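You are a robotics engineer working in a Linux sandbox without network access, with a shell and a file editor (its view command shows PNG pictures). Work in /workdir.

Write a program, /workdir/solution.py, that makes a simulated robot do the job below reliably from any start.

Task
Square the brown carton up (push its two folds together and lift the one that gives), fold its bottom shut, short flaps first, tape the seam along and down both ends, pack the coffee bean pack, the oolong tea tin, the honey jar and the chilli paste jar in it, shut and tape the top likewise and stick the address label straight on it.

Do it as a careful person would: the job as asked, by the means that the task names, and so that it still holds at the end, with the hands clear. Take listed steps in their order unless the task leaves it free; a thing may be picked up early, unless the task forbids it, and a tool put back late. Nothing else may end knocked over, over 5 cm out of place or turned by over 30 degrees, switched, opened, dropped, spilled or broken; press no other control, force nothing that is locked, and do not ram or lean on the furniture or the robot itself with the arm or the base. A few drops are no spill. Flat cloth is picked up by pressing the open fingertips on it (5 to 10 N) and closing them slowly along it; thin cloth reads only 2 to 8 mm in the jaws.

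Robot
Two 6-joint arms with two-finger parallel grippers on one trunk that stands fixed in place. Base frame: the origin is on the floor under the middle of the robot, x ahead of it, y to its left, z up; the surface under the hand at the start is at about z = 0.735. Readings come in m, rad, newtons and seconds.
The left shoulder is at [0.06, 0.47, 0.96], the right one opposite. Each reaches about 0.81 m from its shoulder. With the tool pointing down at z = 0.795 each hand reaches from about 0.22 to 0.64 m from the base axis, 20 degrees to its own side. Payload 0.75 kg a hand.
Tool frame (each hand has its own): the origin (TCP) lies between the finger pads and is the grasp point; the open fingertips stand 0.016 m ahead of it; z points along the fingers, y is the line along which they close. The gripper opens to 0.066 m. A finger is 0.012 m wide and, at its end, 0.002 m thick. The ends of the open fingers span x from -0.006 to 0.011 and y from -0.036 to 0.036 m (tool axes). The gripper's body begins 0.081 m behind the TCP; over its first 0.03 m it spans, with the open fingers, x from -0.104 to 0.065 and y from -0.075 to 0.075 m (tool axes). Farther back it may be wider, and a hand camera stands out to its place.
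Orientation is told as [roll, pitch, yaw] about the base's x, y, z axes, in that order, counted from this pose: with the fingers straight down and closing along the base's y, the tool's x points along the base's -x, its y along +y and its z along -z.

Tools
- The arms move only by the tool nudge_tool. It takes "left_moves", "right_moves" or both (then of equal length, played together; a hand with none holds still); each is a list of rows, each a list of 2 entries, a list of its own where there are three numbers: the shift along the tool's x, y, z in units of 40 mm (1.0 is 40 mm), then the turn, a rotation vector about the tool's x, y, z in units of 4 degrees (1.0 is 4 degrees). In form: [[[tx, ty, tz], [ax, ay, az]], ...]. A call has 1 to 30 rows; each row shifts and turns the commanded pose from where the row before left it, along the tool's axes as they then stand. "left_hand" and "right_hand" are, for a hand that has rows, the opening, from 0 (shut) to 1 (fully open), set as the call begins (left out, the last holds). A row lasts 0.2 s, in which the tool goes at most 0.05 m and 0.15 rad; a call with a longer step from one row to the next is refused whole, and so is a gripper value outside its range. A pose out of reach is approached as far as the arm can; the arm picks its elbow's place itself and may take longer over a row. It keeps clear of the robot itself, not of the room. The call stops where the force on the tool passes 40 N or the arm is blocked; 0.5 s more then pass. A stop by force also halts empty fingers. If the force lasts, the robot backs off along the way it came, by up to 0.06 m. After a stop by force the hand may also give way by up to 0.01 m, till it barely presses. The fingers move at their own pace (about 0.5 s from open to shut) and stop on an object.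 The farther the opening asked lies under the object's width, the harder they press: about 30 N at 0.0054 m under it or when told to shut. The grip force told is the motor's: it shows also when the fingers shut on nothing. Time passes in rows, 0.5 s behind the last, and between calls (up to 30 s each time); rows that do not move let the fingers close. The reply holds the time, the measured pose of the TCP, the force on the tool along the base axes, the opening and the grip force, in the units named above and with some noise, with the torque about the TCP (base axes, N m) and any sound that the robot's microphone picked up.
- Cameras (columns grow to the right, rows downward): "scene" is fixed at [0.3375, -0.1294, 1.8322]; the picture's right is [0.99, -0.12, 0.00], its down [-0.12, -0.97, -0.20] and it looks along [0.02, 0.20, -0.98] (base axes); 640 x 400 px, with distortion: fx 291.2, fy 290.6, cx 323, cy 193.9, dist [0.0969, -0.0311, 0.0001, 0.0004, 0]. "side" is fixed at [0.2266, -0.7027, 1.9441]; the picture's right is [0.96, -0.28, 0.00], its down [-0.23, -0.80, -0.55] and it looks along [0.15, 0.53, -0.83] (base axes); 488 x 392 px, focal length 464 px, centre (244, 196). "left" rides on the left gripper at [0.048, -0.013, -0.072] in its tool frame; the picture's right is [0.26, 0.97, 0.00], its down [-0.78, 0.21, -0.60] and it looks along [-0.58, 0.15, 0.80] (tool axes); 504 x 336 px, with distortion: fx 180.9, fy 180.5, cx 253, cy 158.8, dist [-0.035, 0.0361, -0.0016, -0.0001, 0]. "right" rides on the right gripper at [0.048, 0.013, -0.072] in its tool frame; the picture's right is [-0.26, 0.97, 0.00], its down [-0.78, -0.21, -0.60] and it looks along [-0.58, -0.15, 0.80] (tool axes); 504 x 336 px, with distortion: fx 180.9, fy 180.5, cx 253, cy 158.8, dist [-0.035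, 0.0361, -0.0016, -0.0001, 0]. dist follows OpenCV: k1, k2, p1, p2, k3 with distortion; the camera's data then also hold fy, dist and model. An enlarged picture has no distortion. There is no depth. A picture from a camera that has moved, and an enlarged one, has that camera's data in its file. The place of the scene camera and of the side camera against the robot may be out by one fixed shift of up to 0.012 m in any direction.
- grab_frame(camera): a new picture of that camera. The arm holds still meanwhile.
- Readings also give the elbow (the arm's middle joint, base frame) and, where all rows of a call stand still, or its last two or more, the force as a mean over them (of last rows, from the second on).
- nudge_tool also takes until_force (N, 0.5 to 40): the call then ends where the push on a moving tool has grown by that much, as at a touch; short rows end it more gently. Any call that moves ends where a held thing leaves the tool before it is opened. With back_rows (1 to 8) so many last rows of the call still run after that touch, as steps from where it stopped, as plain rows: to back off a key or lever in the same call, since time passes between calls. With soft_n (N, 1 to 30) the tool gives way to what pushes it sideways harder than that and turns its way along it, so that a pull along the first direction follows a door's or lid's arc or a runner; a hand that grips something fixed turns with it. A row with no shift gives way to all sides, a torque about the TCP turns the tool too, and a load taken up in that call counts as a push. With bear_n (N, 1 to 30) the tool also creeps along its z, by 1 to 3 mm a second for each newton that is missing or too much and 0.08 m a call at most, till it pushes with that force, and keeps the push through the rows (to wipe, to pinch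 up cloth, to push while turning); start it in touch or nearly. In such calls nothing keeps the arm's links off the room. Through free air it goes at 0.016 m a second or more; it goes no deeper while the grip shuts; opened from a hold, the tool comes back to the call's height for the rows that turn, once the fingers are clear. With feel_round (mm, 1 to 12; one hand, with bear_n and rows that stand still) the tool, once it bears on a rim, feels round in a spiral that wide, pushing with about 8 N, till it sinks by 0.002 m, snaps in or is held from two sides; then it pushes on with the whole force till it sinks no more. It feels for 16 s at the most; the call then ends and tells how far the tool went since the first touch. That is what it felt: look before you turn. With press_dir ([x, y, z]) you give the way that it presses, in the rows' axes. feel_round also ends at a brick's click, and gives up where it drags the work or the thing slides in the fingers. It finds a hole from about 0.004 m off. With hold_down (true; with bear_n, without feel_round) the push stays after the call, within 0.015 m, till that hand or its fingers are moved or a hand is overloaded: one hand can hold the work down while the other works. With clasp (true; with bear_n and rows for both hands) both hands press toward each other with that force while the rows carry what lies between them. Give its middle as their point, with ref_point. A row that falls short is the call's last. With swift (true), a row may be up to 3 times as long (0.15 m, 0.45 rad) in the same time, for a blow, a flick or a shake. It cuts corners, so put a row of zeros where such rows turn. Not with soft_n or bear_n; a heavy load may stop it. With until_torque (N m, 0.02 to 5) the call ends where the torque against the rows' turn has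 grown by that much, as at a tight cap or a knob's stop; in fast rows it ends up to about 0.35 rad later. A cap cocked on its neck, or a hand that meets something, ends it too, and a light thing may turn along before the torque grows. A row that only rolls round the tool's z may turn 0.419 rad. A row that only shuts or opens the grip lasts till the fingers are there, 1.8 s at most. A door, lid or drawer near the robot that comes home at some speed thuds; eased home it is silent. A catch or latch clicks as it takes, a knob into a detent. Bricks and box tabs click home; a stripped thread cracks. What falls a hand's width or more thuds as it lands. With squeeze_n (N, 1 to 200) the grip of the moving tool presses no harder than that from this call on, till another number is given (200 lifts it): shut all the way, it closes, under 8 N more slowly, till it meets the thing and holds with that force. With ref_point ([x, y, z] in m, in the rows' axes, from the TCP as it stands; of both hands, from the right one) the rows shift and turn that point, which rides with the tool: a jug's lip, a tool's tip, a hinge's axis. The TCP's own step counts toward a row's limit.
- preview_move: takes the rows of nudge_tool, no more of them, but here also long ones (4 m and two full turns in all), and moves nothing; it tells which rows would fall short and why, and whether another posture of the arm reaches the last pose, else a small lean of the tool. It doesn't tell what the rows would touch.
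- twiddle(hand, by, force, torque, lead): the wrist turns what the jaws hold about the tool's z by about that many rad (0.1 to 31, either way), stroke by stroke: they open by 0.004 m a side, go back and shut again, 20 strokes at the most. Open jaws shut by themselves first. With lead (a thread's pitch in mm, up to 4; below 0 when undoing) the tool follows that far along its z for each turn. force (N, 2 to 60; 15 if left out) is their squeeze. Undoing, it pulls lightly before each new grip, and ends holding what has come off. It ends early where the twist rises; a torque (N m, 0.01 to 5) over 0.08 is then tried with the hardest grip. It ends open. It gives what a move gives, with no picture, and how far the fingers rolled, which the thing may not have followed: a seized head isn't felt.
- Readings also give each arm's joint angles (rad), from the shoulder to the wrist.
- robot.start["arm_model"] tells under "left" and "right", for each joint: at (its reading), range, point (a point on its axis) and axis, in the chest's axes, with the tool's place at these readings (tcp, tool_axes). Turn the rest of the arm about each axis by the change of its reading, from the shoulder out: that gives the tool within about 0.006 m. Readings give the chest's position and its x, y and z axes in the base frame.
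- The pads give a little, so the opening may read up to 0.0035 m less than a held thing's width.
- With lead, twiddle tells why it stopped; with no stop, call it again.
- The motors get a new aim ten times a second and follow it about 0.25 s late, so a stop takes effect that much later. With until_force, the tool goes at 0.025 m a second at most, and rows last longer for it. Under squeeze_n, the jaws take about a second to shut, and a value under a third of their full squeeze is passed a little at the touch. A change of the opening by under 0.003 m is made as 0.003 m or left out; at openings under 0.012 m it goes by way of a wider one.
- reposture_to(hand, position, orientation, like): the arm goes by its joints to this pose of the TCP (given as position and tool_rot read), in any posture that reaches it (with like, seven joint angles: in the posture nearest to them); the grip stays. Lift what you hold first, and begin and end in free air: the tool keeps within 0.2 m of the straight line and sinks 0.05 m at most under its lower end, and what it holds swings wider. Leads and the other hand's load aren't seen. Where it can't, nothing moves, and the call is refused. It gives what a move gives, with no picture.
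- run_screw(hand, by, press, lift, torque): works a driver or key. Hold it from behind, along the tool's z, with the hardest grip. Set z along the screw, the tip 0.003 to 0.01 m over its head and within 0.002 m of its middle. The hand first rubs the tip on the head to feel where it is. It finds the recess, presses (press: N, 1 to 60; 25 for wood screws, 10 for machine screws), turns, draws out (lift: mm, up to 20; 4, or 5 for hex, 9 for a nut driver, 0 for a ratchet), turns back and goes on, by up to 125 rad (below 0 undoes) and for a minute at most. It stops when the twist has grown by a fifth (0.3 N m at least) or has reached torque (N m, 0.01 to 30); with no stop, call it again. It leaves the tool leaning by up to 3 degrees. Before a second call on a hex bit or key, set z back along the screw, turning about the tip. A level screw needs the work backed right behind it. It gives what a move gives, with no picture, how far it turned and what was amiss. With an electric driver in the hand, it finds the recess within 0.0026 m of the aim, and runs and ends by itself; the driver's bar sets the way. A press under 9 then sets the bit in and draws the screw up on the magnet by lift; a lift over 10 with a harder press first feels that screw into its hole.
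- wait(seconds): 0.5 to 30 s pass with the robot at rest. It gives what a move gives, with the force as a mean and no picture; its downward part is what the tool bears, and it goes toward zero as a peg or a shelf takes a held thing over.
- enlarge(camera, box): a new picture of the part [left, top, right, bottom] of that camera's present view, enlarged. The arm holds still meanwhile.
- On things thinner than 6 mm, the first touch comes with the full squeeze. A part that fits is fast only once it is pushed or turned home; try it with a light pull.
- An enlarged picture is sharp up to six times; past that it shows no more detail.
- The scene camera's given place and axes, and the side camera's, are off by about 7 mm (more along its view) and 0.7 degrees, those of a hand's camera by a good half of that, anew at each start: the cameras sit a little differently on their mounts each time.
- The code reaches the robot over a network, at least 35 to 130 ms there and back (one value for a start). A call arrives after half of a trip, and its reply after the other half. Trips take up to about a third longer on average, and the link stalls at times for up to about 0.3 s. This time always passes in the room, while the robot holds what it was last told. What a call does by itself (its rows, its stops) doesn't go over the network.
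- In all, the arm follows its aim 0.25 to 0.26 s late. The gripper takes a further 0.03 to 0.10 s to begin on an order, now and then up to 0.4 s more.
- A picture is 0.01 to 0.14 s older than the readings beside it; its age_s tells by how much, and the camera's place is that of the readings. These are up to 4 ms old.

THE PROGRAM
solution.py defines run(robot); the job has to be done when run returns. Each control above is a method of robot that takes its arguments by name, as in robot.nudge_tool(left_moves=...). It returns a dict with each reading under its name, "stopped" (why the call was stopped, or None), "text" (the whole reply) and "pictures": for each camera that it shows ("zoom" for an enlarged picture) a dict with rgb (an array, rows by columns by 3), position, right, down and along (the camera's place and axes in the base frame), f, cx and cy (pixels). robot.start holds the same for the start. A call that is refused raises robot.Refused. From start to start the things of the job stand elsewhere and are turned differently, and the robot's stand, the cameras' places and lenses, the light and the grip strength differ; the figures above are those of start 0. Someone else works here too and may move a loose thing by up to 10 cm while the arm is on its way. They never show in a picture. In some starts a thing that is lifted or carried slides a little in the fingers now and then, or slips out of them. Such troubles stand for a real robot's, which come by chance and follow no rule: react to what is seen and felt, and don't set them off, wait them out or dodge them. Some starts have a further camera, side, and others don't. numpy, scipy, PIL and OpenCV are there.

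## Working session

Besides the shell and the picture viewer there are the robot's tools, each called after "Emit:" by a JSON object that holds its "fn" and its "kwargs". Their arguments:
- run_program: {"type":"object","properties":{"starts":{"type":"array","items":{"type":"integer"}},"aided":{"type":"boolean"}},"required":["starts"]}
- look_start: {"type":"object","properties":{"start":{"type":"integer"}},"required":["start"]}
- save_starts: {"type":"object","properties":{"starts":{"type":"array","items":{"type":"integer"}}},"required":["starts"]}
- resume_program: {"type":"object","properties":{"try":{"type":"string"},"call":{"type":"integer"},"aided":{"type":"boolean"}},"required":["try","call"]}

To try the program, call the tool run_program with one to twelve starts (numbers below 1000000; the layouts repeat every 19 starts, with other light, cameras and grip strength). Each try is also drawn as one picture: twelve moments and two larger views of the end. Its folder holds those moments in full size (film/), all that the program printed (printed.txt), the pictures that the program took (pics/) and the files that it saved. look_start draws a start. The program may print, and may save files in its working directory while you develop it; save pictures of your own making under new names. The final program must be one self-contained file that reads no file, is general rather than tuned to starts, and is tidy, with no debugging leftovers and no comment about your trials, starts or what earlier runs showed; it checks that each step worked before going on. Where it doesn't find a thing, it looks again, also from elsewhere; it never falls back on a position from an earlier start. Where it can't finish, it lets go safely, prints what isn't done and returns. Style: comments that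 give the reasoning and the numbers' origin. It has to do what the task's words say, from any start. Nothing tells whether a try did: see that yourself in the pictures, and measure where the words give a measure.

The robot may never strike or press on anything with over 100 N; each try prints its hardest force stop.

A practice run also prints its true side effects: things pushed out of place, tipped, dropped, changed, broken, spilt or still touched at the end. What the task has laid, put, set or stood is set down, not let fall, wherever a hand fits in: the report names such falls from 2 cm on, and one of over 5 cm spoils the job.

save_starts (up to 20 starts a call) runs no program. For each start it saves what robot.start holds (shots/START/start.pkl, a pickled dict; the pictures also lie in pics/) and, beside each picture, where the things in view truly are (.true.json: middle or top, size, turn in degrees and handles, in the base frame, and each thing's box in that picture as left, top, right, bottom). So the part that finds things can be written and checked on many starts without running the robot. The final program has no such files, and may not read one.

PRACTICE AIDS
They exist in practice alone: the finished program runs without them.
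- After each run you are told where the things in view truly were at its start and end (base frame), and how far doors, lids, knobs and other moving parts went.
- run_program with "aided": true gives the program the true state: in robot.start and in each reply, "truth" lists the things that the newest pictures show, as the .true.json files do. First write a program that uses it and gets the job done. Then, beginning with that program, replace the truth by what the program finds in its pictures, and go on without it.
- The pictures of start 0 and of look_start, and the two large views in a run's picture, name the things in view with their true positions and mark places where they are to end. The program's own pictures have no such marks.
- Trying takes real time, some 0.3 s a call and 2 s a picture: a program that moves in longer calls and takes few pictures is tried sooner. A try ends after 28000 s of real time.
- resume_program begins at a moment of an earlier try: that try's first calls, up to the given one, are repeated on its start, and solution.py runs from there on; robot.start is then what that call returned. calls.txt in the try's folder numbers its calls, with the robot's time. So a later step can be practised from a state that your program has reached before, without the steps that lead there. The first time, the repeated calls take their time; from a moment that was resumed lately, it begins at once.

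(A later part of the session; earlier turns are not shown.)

View /workdir/v/m.png

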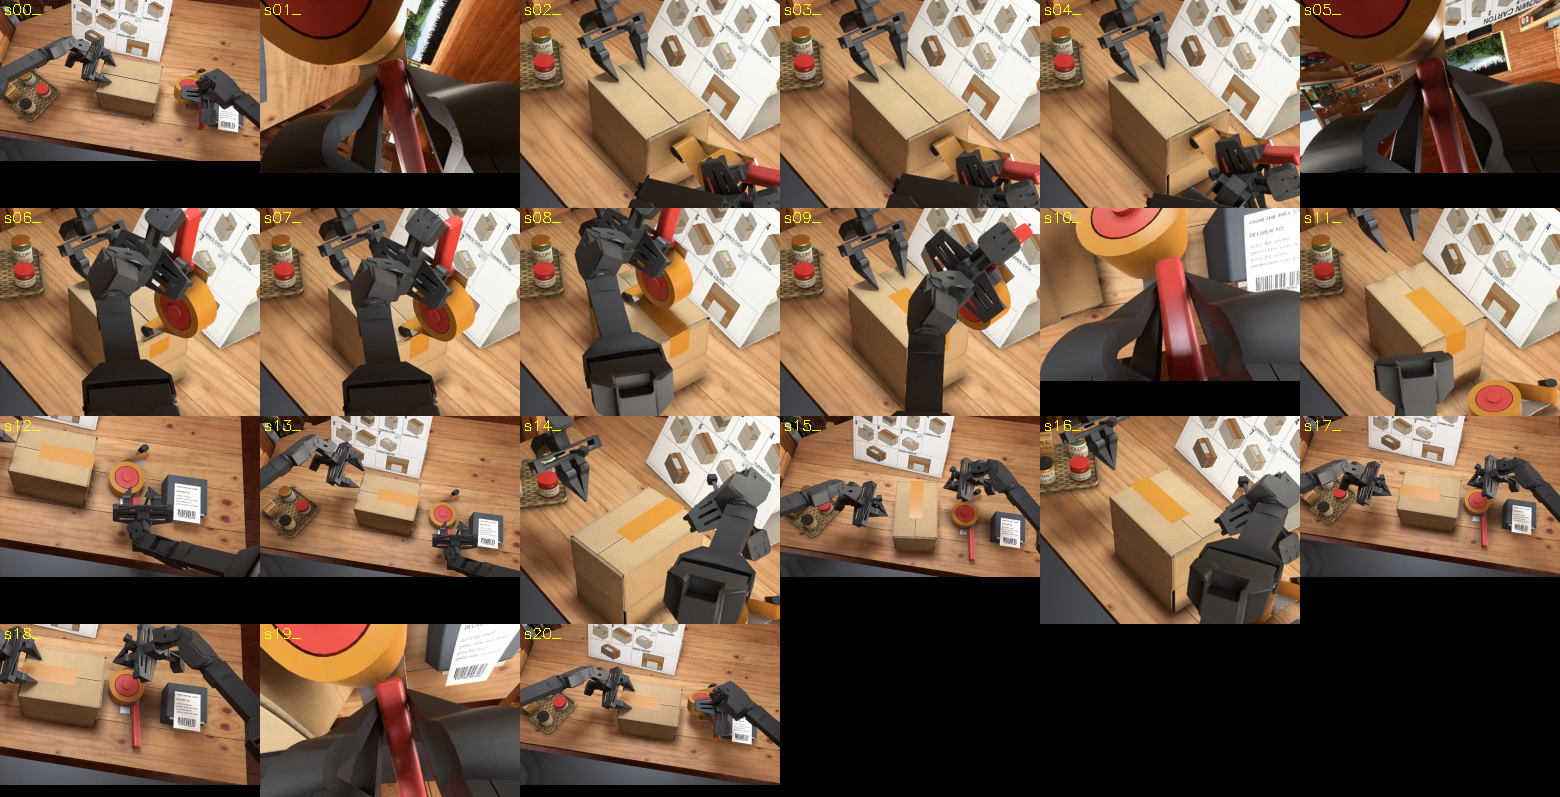

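```bash
cd /workdir; ls; wc -l src/* x/*.py
```

```text
L
build.py
dry
e1.py
mont.py
pics
runs
shots
solution.py
src
start0
v
x
   152 src/a_math.py
   354 src/b_rig.py
   226 src/d_steps.py
    54 x/cal1.py
    45 x/cal2.py
    45 x/cal2r.py
    45 x/cal2w.py
    43 x/cal3.py
    27 x/cal4.py
    27 x/cal5.py
    28 x/cal6.py
   136 x/dev.py
   209 x/devtools.py
    43 x/e_clasp.py
    22 x/e_gun.py
    31 x/e_hold.py
    38 x/e_long1.py
    41 x/e_long2.py
    36 x/e_long3.py
    38 x/e_long4.py
    38 x/e_long5.py
    51 x/e_long6.py
    42 x/e_long7.py
    16 x/e_overbend.py
    19 x/e_short.py
    38 x/e_square.py
    39 x/e_square2.py
    35 x/e_stand.py
    30 x/e_t1.py
    23 x/e_tape1.py
    48 x/e_tape2.py
    18 x/e_tape3.py
    26 x/e_tape4.py
    10 x/fr.py
    13 x/fr2.py
    19 x/fr3.py
   942 x/full.py
    19 x/lib0.py
    12 x/plot.py
    13 x/rect.py
    23 x/t1.py
    16 x/t2.py
  3130 total
```

```bash
cd /workdir; cat src/a_math.py src/b_rig.py
```

```text
import cv2
import numpy as np
from scipy.optimize import least_squares
from scipy.spatial.transform import Rotation

# ------------------------------------------------------------------ geometry
# A pose is a pair (position, rotation matrix); the matrix's columns are the frame's axes in the base frame.

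X, Y, Z = np.eye(3)
DEG = np.pi / 180
TABLE = 0.735                       # height of the table top, as the task gives it
DOWN = np.diag([-1.0, 1.0, -1.0])   # the tool's axes at roll = pitch = yaw = 0


class Trouble(Exception):
    """A step cannot go on; the text says why."""


def vec(*values):
    return np.array(values, float)


def norm(v):
    return float(np.linalg.norm(v))


def unit(v):
    return np.asarray(v, float) / norm(v)


def rot_x(a):
    c, s = np.cos(a), np.sin(a)
    return np.array([[1, 0, 0], [0, c, -s], [0, s, c]])


def rot_y(a):
    c, s = np.cos(a), np.sin(a)
    return np.array([[c, 0, s], [0, 1, 0], [-s, 0, c]])


def rot_z(a):
    c, s = np.cos(a), np.sin(a)
    return np.array([[c, -s, 0], [s, c, 0], [0, 0, 1]])


def rot(v):
    """Rotation matrix of a rotation vector."""
    return cv2.Rodrigues(np.asarray(v, float))[0]


def rotvec(m):
    return Rotation.from_matrix(m).as_rotvec()


def wrap(a, period=2 * np.pi):
    return (a + period / 2) % period - period / 2


def heading(v):
    return float(np.arctan2(v[1], v[0]))


def axes_zy(z, y):
    """Tool axes with the fingers along z and closing as nearly along y as that allows."""
    z = unit(z)
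    y = unit(y - z * (y @ z))
    return np.c_[np.cross(y, z), y, z]


def axes_zx(z, x):
    """Tool axes with the fingers along z and the camera's side as nearly toward x as that allows."""
    return axes_zy(z, np.cross(z, x))


def compose(a, b):
    return a[0] + a[1] @ b[0], a[1] @ b[1]


def place(pose, point):
    """Where a point that is given in a pose's frame lies."""
    return pose[0] + pose[1] @ point


def posed(axes, point, at):
    """The pose with these axes that has its own `point` at the place `at`."""
    return at - axes @ point, axes


def invert(a):
    return -a[1].T @ a[0], a[1].T


def between(a, b, t):
    return a[0] + (b[0] - a[0]) * t, a[1] @ rot(rotvec(a[1].T @ b[1]) * t)


def shifted(pose, d):
    return pose[0] + d, pose[1]


# ---------------------------------------------------------------- kinematics
# Link lengths, shoulder places and joint ranges are those of robot.start["arm_model"]. Its third joint is fixed and
# left out, and the left arm's yaw and roll joints count the other way round.

HANDS = ("left", "right")
SIGN = {"left": -1, "right": 1}
SHOULDER = {"left": vec(0.06, 0.47, 0.96), "right": vec(0.06, -0.47, 0.96)}
UPPER_ARM, UPPER_ARM_CRANK = np.hypot(0.3, 0.06), np.arctan2(0.06, 0.3)
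FOREARM, WRIST_TO_TCP = 0.3, 0.2
JOINT_LOW = vec(-3.054, -1.815, 0.035, -3.054, -1.832, -3.054)
JOINT_HIGH = vec(3.054, 1.221, 3.106, 3.054, 2.199, 3.054)
FLANGE = np.array([[0, 0, 1.0], [0, 1, 0], [-1, 0, 0]])
TIP = 0.016                         # the fingertips stand this far ahead of the TCP


def other_hand(hand):
    return "right" if hand == "left" else "left"


def links(hand, q):
    """Elbow, wrist centre and tool pose at the joint angles q."""
    s = SIGN[hand]
    base = rot_z(s * q[0])
    elbow = SHOULDER[hand] + base @ vec(np.sin(q[1] + UPPER_ARM_CRANK), 0, np.cos(q[1] + UPPER_ARM_CRANK)) * UPPER_ARM
    fore = base @ rot_y(q[1] + q[2] - np.pi / 2)
    wrist = elbow + fore[:, 0] * FOREARM
    tool = fore @ rot_x(s * q[3]) @ rot_y(q[4]) @ rot_x(s * q[5]) @ FLANGE
    return elbow, wrist, (wrist + tool[:, 2] * WRIST_TO_TCP, tool)


def forward(hand, q):
    return links(hand, q)[2]


def postures(hand, pose):
    """The two elbow-up sets of joint angles that give the pose (wrist bent either way); none if out of reach."""
    s = SIGN[hand]
    w = pose[0] - pose[1][:, 2] * WRIST_TO_TCP - SHOULDER[hand]
    d = norm(w)
    if not 0.05 < d < UPPER_ARM + FOREARM - 1e-4:
        return []
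    yaw = heading(w)
    lift = np.arctan2(np.hypot(w[0], w[1]), w[2]) - np.arccos((UPPER_ARM**2 + d * d - FOREARM**2) / (2 * UPPER_ARM * d))
    bend = np.pi - np.arccos((UPPER_ARM**2 + FOREARM**2 - d * d) / (2 * UPPER_ARM * FOREARM))
    m = (rot_z(yaw) @ rot_y(lift + bend - np.pi / 2)).T @ pose[1] @ FLANGE.T
    return [vec(s * yaw, lift - UPPER_ARM_CRANK, bend + UPPER_ARM_CRANK, s * np.arctan2(k * m[1, 0], -k * m[2, 0]),
                k * np.arccos(np.clip(m[0, 0], -1, 1)), s * np.arctan2(k * m[0, 1], k * m[0, 2])) for k in (1, -1)]


def slack(q):
    """How far (rad) a posture is from the joints' ends, the stretched elbow and the straight (singular) wrist."""
    return float(min((q - JOINT_LOW).min(), (JOINT_HIGH - q).min(), q[2] - 0.36, abs(q[4]) - 0.1))


# -------------------------------------------------------------------- motion

# The soft joints come to rest short of their command: by their friction, against the way they last moved, and by
# their sag. Both are added to the command beforehand. The figures are command minus reading in free moves; at the
# shoulder they grow with the lever (m) on which the arm's weight hangs.
FRICTION = vec(0.15, 0.5, 0.4, 0.1, 0.2, 0.1) * DEG
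SAG = vec(0, 0, 0.2, 0, 0, 0) * DEG
FRICTION_PER_LEVER = vec(0, 1.4, 0, 0, 0, 0) * DEG
SAG_PER_LEVER = vec(0, 2.2, 0, 0, 0, 0) * DEG
MAX_OPENING = 0.066


# For planning, a hand is a set of balls [x, y, z, radius] in tool axes, after the task's figures and the hand cameras'
# pictures: one finger (counted from its pad), then the rail, the two camera housings, the motor and the wrist.
FINGER_BALLS = np.array([[0, 0.002, 0.012, 0.005], [0, 0.004, 0, 0.008], [0, 0.009, -0.02, 0.014],
                         [0, 0.014, -0.045, 0.02], [0, 0.016, -0.065, 0.022]])
HAND_BALLS = np.array([[0, y, -0.088, 0.026] for y in (-0.054, -0.018, 0.018, 0.054)] + [
    [0.05, 0, -0.08, 0.022], [-0.045, 0, -0.115, 0.025], [-0.082, 0, -0.125, 0.032],
    [0, 0, -0.125, 0.04], [0, 0, -0.165, 0.036], [0, 0, -0.2, 0.04]])
NO_BALLS = np.zeros((0, 4))


def balls_at(pose, balls):
    return np.c_[pose[0] + balls[:, :3] @ pose[1].T, balls[:, 3]]


def ball_gap(a, b):
    return float((np.linalg.norm(a[:, None, :3] - b[None, :, :3], axis=2) - a[:, None, 3] - b[None, :, 3]).min())


class Room:
    """The things to keep clear of, as boxes (pose, half sizes) by name."""

    def __init__(self):
        self.boxes = {}
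        self.put("table", vec(0.6, 0, TABLE - 0.2), np.eye(3), vec(0.8, 1.5, 0.2))
        self.put("platform", vec(-0.08, 0, 0.8), np.eye(3), vec(0.25, 0.7, 0.08))       # the plate that bears the arms
        self.put("mast", vec(-0.2, 0, 1.2), np.eye(3), vec(0.1, 0.2, 0.5))

    def put(self, name, centre, axes, half):
        self.boxes[name] = centre, axes, half

    def gaps(self, balls, skip=()):
        """For balls of any array shape: the distance of each from the nearest box."""
        out = np.inf
        for name, (centre, axes, half) in self.boxes.items():
            if name not in skip:
                d = np.abs((balls[..., :3] - centre) @ axes) - half
                out = np.minimum(out, np.linalg.norm(np.maximum(d, 0), axis=-1) + np.minimum(d.max(-1), 0))
        return out - balls[..., 3]


class Arm:
    """What is known of one arm. True joint angles are the readings plus `offset`."""

    def __init__(self, hand, reading):
        self.hand = hand
        self.offset = np.zeros(6)
        self.mount = np.zeros(6)        # shift and turn of the hand camera on its mount, in tool axes
        self.trim = np.zeros((6, 2))    # for each joint: the bias and the friction that it shows beyond the figures
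        self.doubt = np.tile(np.diag([0.4 * DEG, 0.15 * DEG]) ** 2, (6, 1, 1))     # and their covariance
        self.load = NO_BALLS            # what the hand carries
        self.restart(reading)

    def restart(self, reading):
        """At the start and after a stop the robot's commanded pose is the measured one."""
        self.goal = reading             # the joint readings that are aimed at
        self.command = forward(self.hand, reading)      # copy of the robot's commanded pose, from which its rows count
        self.way = np.zeros(6)          # -1..1 for each joint: the side of its friction that it leans on
        self.doubt[:, 0, 0] += (0.3 * DEG) ** 2

    def aim(self, q):
        """Makes q the goal and returns the pose to command for it."""
        self.way = np.clip(self.way + np.clip((q - self.goal) / (0.06 * DEG), -1, 1), -1, 1)
        self.doubt[:, 0, 0] += (0.07 * DEG) ** 2 * np.abs(q - self.goal).max() / DEG / 3
        self.goal = q
        elbow, wrist, (tcp, _) = links(self.hand, q)
        lever = (0.5 * elbow + 0.5 * wrist + 0.25 * tcp - 1.25 * SHOULDER[self.hand]) @ rot_z(SIGN[self.hand] * q[0])[:, 0]
        friction = FRICTION + FRICTION_PER_LEVER * lever + self.trim[:, 1]
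        return forward(self.hand, q + friction * self.way - SAG - SAG_PER_LEVER * lever + self.trim[:, 0])

    def learn(self, reading, before):
        """A Kalman step on the trim, from the joints that were sliding in a free move or fell short of their goal."""
        for j, miss in enumerate(np.clip(self.goal - reading, -1.5 * DEG, 1.5 * DEG)):
            way = self.way[j]
            if abs(way) == 1 and (miss * way > 0 or (reading[j] - before[j]) * way > 0.2 * DEG):
                seen = self.doubt[j] @ vec(1, way)
                gain = seen / (seen @ vec(1, way) + (0.12 * DEG) ** 2)
                self.trim[j] += gain * miss
                self.doubt[j] += np.diag([(0.08 * DEG) ** 2, 0]) - np.outer(gain, seen)

    def solve(self, pose, near):
        """Joint readings for a true pose, in the posture nearest to `near`; None if there is none."""
        found = [q - self.offset for q in postures(self.hand, pose)]
        return min(found, key=lambda q: np.abs(q - near).sum()) if found else None

    def track(self, poses, start):
        """Joint readings along closely spaced poses; None where the arm cannot follow them without a jump."""
        out = []
        for pose in poses:
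            q = self.solve(pose, start)
            if q is None or slack(q) < 0.04 or np.abs(q - start).max() > 0.7:
                return None
            out.append(q)
            start = q
        return out

    def balls(self, q, opening):
        """Hand, load and forearm at the joint readings q."""
        elbow, wrist, tool = links(self.hand, q + self.offset)
        finger = FINGER_BALLS + vec(0, opening / 2, 0, 0)
        forearm = [[*(wrist + (elbow - wrist) * t), 0.04] for t in (0.2, 0.4, 0.6, 0.8, 1.0)]
        return np.r_[balls_at(tool, np.r_[finger, finger * vec(1, -1, 1, 1), HAND_BALLS, self.load]), forearm]


class Rig:
    """Moves both arms in true coordinates and keeps the newest readings."""

    def __init__(self, robot):
        self.robot = robot
        self.room = Room()
        self.reading = robot.start
        self.arms = {hand: Arm(hand, self.joints(hand)) for hand in HANDS}
        self.before = {hand: self.joints(hand) for hand in HANDS}      # the joints before the last call

    def joints(self, hand):
        """The joint readings, made to agree with the TCP's position, which is read five times as finely."""
        q = np.delete(vec(*self.reading[hand + "_joint angles"]), 2)
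        near = [p for p in postures(hand, (vec(*self.reading[hand + "_position"]), forward(hand, q)[1]))
                if np.abs(p - q).max() < 2 * DEG]
        return near[0] if near else q

    def pose(self, hand):
        """Where the tool truly is."""
        return forward(hand, self.joints(hand) + self.arms[hand].offset)

    def goal(self, hand):
        """Where the tool was last sent."""
        return forward(hand, self.arms[hand].goal + self.arms[hand].offset)

    def width(self, hand):
        return self.reading[hand + "_width"]

    def force(self, hand):
        return vec(*self.reading[hand + "_ft_force"])

    def send(self, commands, opening=None, **options):
        """Plays commanded poses as rows, 30 to a call. Returns False if the robot stopped or fell short."""
        commands = self.sample(commands, 0.048, 0.145, {hand: self.arms[hand].command for hand in commands})
        count = len(next(iter(commands.values())))
        for first in range(0, count, 30):
            call = dict(options)
            for hand, poses in commands.items():
                arm, rows = self.arms[hand], []
                for pose in poses[first:first + 30]:
                    shift, turn = compose(invert(arm.command), pose)
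                    rows.append([(shift / 0.04).tolist(), (rotvec(turn) / (4 * DEG)).tolist()])
                    arm.command = pose
                call[hand + "_moves"] = rows
                if opening and hand in opening:
                    call[hand + "_hand"] = float(np.clip(opening[hand] / MAX_OPENING, 0, 1))
            self.before.update({hand: self.joints(hand) for hand in commands})
            self.reading = self.robot.nudge_tool(**call)
            log_move(self, commands)  # DEV
            if self.reading["stopped"] or "out of reach" in self.reading["text"]:
                for hand in commands:
                    self.arms[hand].restart(self.joints(hand))
                return False
        return True

    def follow(self, tracks, opening=None, **options):
        """Plays tracks of joint readings."""
        return self.send({hand: [self.arms[hand].aim(q) for q in track] for hand, track in tracks.items()},
                         opening, **options)

    def sample(self, routes, step, turn, starts=None):
        """Cuts routes (lists of poses, equally long for both hands) into steps that the hands take together."""
        out = {hand: [starts[hand] if starts else self.goal(hand)] for hand in routes}
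        for i in range(len(next(iter(routes.values())))):
            legs = {hand: (out[hand][-1], route[i]) for hand, route in routes.items()}
            n = int(np.ceil(max(max(norm(b[0] - a[0]) / step, norm(rotvec(a[1].T @ b[1])) / turn, 0.5)
                                for a, b in legs.values())))
            for hand, (a, b) in legs.items():
                out[hand] += [between(a, b, (k + 1) / n) for k in range(n)]
        return {hand: poses[1:] for hand, poses in out.items()}

    def plan(self, hand, route, step=0.03, turn=0.15):
        """The track of joint readings along a route, in the wrist posture that leaves the most slack; or None."""
        arm = self.arms[hand]
        poses = route[:1] + self.sample({hand: route[1:]}, step, turn, {hand: route[0]})[hand]
        tracks = [arm.track(poses, q - arm.offset) for q in postures(hand, route[0])]
        return max((t for t in tracks if t), key=lambda t: min(map(slack, t)), default=None)

    def move(self, routes, step=0.025, turn=0.11, opening=None, **options):
        """Takes one or both tools in straight lines through the given poses; step and turn are per 0.2 s row."""
        routes = {hand: route if isinstance(route, list) else [route] for hand, route in routes.items()}
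        tracks = {}
        for hand, poses in self.sample(routes, step, turn).items():
            tracks[hand] = self.arms[hand].track(poses, self.arms[hand].goal)
            if tracks[hand] is None:
                raise Trouble(f"the {hand} arm cannot reach along the way it needs")
        return self.follow(tracks, opening, **options)

    def miss(self, hand, point=vec(0, 0, TIP)):
        """From where that point of the tool was sent to where it is."""
        return place(self.pose(hand), point) - place(self.goal(hand), point)

    def settle(self, *hands, point=vec(0, 0, TIP), within=0.0015, rounds=4):
        """In free air: learns from what is left between goal and reading, and works it off at that point of the tool.

        A hand that still misses by 4 mm leans on something. What it has learnt is then dropped, and False returned."""
        trims = {hand: self.arms[hand].trim.copy() for hand in hands}
        for left in range(rounds, -1, -1):
            tracks = {}
            for hand in hands:
                arm, q = self.arms[hand], self.joints(hand)
                arm.learn(q, self.before[hand])
                self.before[hand] = q
                if left and np.abs(self.miss(hand, point)).max() > within:
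                    miss = arm.goal - q
                    arm.way = np.where(np.abs(miss) > 0.07 * DEG, np.sign(miss), 0.5 * arm.way)
                    tracks[hand] = [arm.goal] * 2
            if not tracks or not self.follow(tracks):
                break
            hands = tuple(tracks)
        held = [hand for hand in trims if norm(self.miss(hand, point)) > 0.004]
        for hand in held:
            self.arms[hand].trim = trims[hand]
        return not held

    def grip(self, opening, rows=3, **options):
        """Sets the openings (m) while the arms stand still."""
        return self.send({hand: [self.arms[hand].command] * rows for hand in opening}, opening, **options)

    def swing(self, hand, q, splits=3):
        """Goes by the joints to the joint readings q; for large turns and changes of posture in free air.

        The robot refuses a way that strays far from the straight line, so a refused way is taken in two parts."""
        arm = self.arms[hand]
        start, way, command = arm.goal, arm.way, arm.command
        arm.way = np.sign(q - arm.goal)
        arm.command = arm.aim(q)
        self.before[hand] = self.joints(hand)
        try:
            self.reading = self.robot.reposture_to(
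                hand=hand, position=arm.command[0].tolist(), like=np.insert(q, 2, 0.0).tolist(),
                orientation=Rotation.from_matrix(arm.command[1] @ DOWN).as_euler("xyz").tolist())
        except self.robot.Refused:
            arm.goal, arm.way, arm.command = start, way, command
            P('   refused',start,q)  # DEV
            if not splits:
                raise Trouble(f"the {hand} arm finds no way to turn its joints") from None
            self.swing(hand, max((start + (q - start) * t for t in (0.5, 0.4, 0.6)), key=lambda p: min(slack(p), 0.15)),
                       splits - 1)
            return self.swing(hand, q, splits - 1)
        log_move(self, [hand])  # DEV
        if self.reading["stopped"]:
            arm.restart(self.joints(hand))
            raise Trouble(f"the {hand} arm met something on its way")

    # ------------------------------------------------------------ planning

    def gaps(self, hand, track, skip=(), opening=None):
        """For each posture of a track: how far the arm is from the room's things and, unless skipped, the other arm."""
        opening = self.width(hand) if opening is None else opening
        balls = np.array([self.arms[hand].balls(q, opening) for q in track])
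        gaps = self.room.gaps(balls, skip).min(axis=1)
        other = other_hand(hand)
        if other not in skip:
            there = self.arms[other].balls(self.arms[other].goal, self.width(other))
            gaps = np.minimum(gaps, [ball_gap(b, there) for b in balls])
        return gaps

    def merit(self, hand, route, skip=(), opening=None):
        """(merit, track) of a route. 1 is 0.3 rad of slack and 15 mm of room or more; under 0 it does not work."""
        track = self.plan(hand, route)
        if track is None:
            return -9.0, None
        return min(min(map(slack, track)) / 0.3, self.gaps(hand, track, skip, opening).min() / 0.015, 1.0), track

    def choose(self, options, routes_of, what, skip=(), opening=None):
        """The first option whose routes ({hand: poses}) have full merit, else the best; with its routes and tracks."""
        best = 0.0, None
        for option in options:
            routes, tracks, worst = routes_of(option), {}, 1.0
            for hand, route in routes.items():
                if worst > best[0]:
                    merit, tracks[hand] = self.merit(hand, route, tuple(skip) + tuple(routes), opening)
                    worst = min(worst, merit)
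            if worst > best[0]:
                best = worst, (option, routes, tracks)
            if worst == 1.0:
                break
        log_choice(what, best)  # DEV
        if best[1] is None:
            raise Trouble(f"there is no room or reach to {what}")
        return best[1]

    def travel(self, hand, q, skip=()):
        """Takes a hand through free air to the joint readings q: straight if it can, else by the joints and round."""
        arm = self.arms[hand]
        start, end = self.goal(hand), forward(hand, q + arm.offset)
        ends = self.gaps(hand, [arm.goal, q], skip)

        def margin(track):
            # 30 mm of room are wanted, less near an end that has less itself.
            at = np.array([forward(hand, p + arm.offset)[0] for p in track])
            wanted = np.minimum(0.03, np.minimum(ends[0] + 0.3 * np.linalg.norm(at - start[0], axis=1),
                                                 ends[1] + 0.3 * np.linalg.norm(at - end[0], axis=1)))
            return (self.gaps(hand, track, skip) - wanted).min()

        line = arm.track(self.sample({hand: [end]}, 0.035, 0.12)[hand], arm.goal)
        if line and np.abs(line[-1] - q).max() < 0.01 and min(map(slack, line)) > min(0.2, slack(q), slack(arm.goal)) - 0.02 \
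                and margin(line) > -0.004:
            self.follow({hand: line})
            return
        best = -0.02, None
        for stops in self.detours(hand, q):
            legs = zip([arm.goal] + stops, stops)
            value = margin([p for a, b in legs for p in np.linspace(a, b, int(np.abs(b - a).max() / 0.07) + 2)])
            if value > best[0]:
                best = value, stops
            if value > -0.004:
                break
        if best[1] is None:
            raise Trouble(f"the {hand} arm finds no free way")
        for stop in best[1]:
            self.swing(hand, stop)

    def detours(self, hand, q):
        """Lists of stops that end at q, the short ones first: none, then over the start, over the end and over both."""
        arm = self.arms[hand]

        def over(p):
            pose = forward(hand, p + arm.offset)
            home = unit((SHOULDER[hand] - pose[0]) * vec(1, 1, 0))
            found = [arm.solve(shifted(pose, Z * up + home * back), p)
                     for up, back in ((0.08, 0), (0.08, 0.08), (0.16, 0.05), (0.16, 0.15), (0.25, 0.15), (0.04, 0.2))]
            return [f for f in found if f is not None and slack(f) > 0.04]

        first, last = over(arm.goal), over(q)
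        ways = [[q]] + [[p, q] for p in first + last] + [[a, b, q] for a in first for b in last]
        return sorted(ways, key=lambda way: len(way) + np.abs(np.diff([arm.goal] + way, axis=0))[:, :3].sum())

    def enter(self, options, routes_of, what, skip=(), opening=None):
        """Chooses among routes and takes the hands to their first poses; returns the option and its routes."""
        option, routes, tracks = self.choose(options, routes_of, what, skip, opening)
        if opening is not None and any(abs(self.width(hand) - opening) > 0.004 for hand in routes):
            self.grip({hand: opening for hand in routes}, rows=1)
        for hand, track in tracks.items():
            self.travel(hand, track[0])
        return option, routes
```

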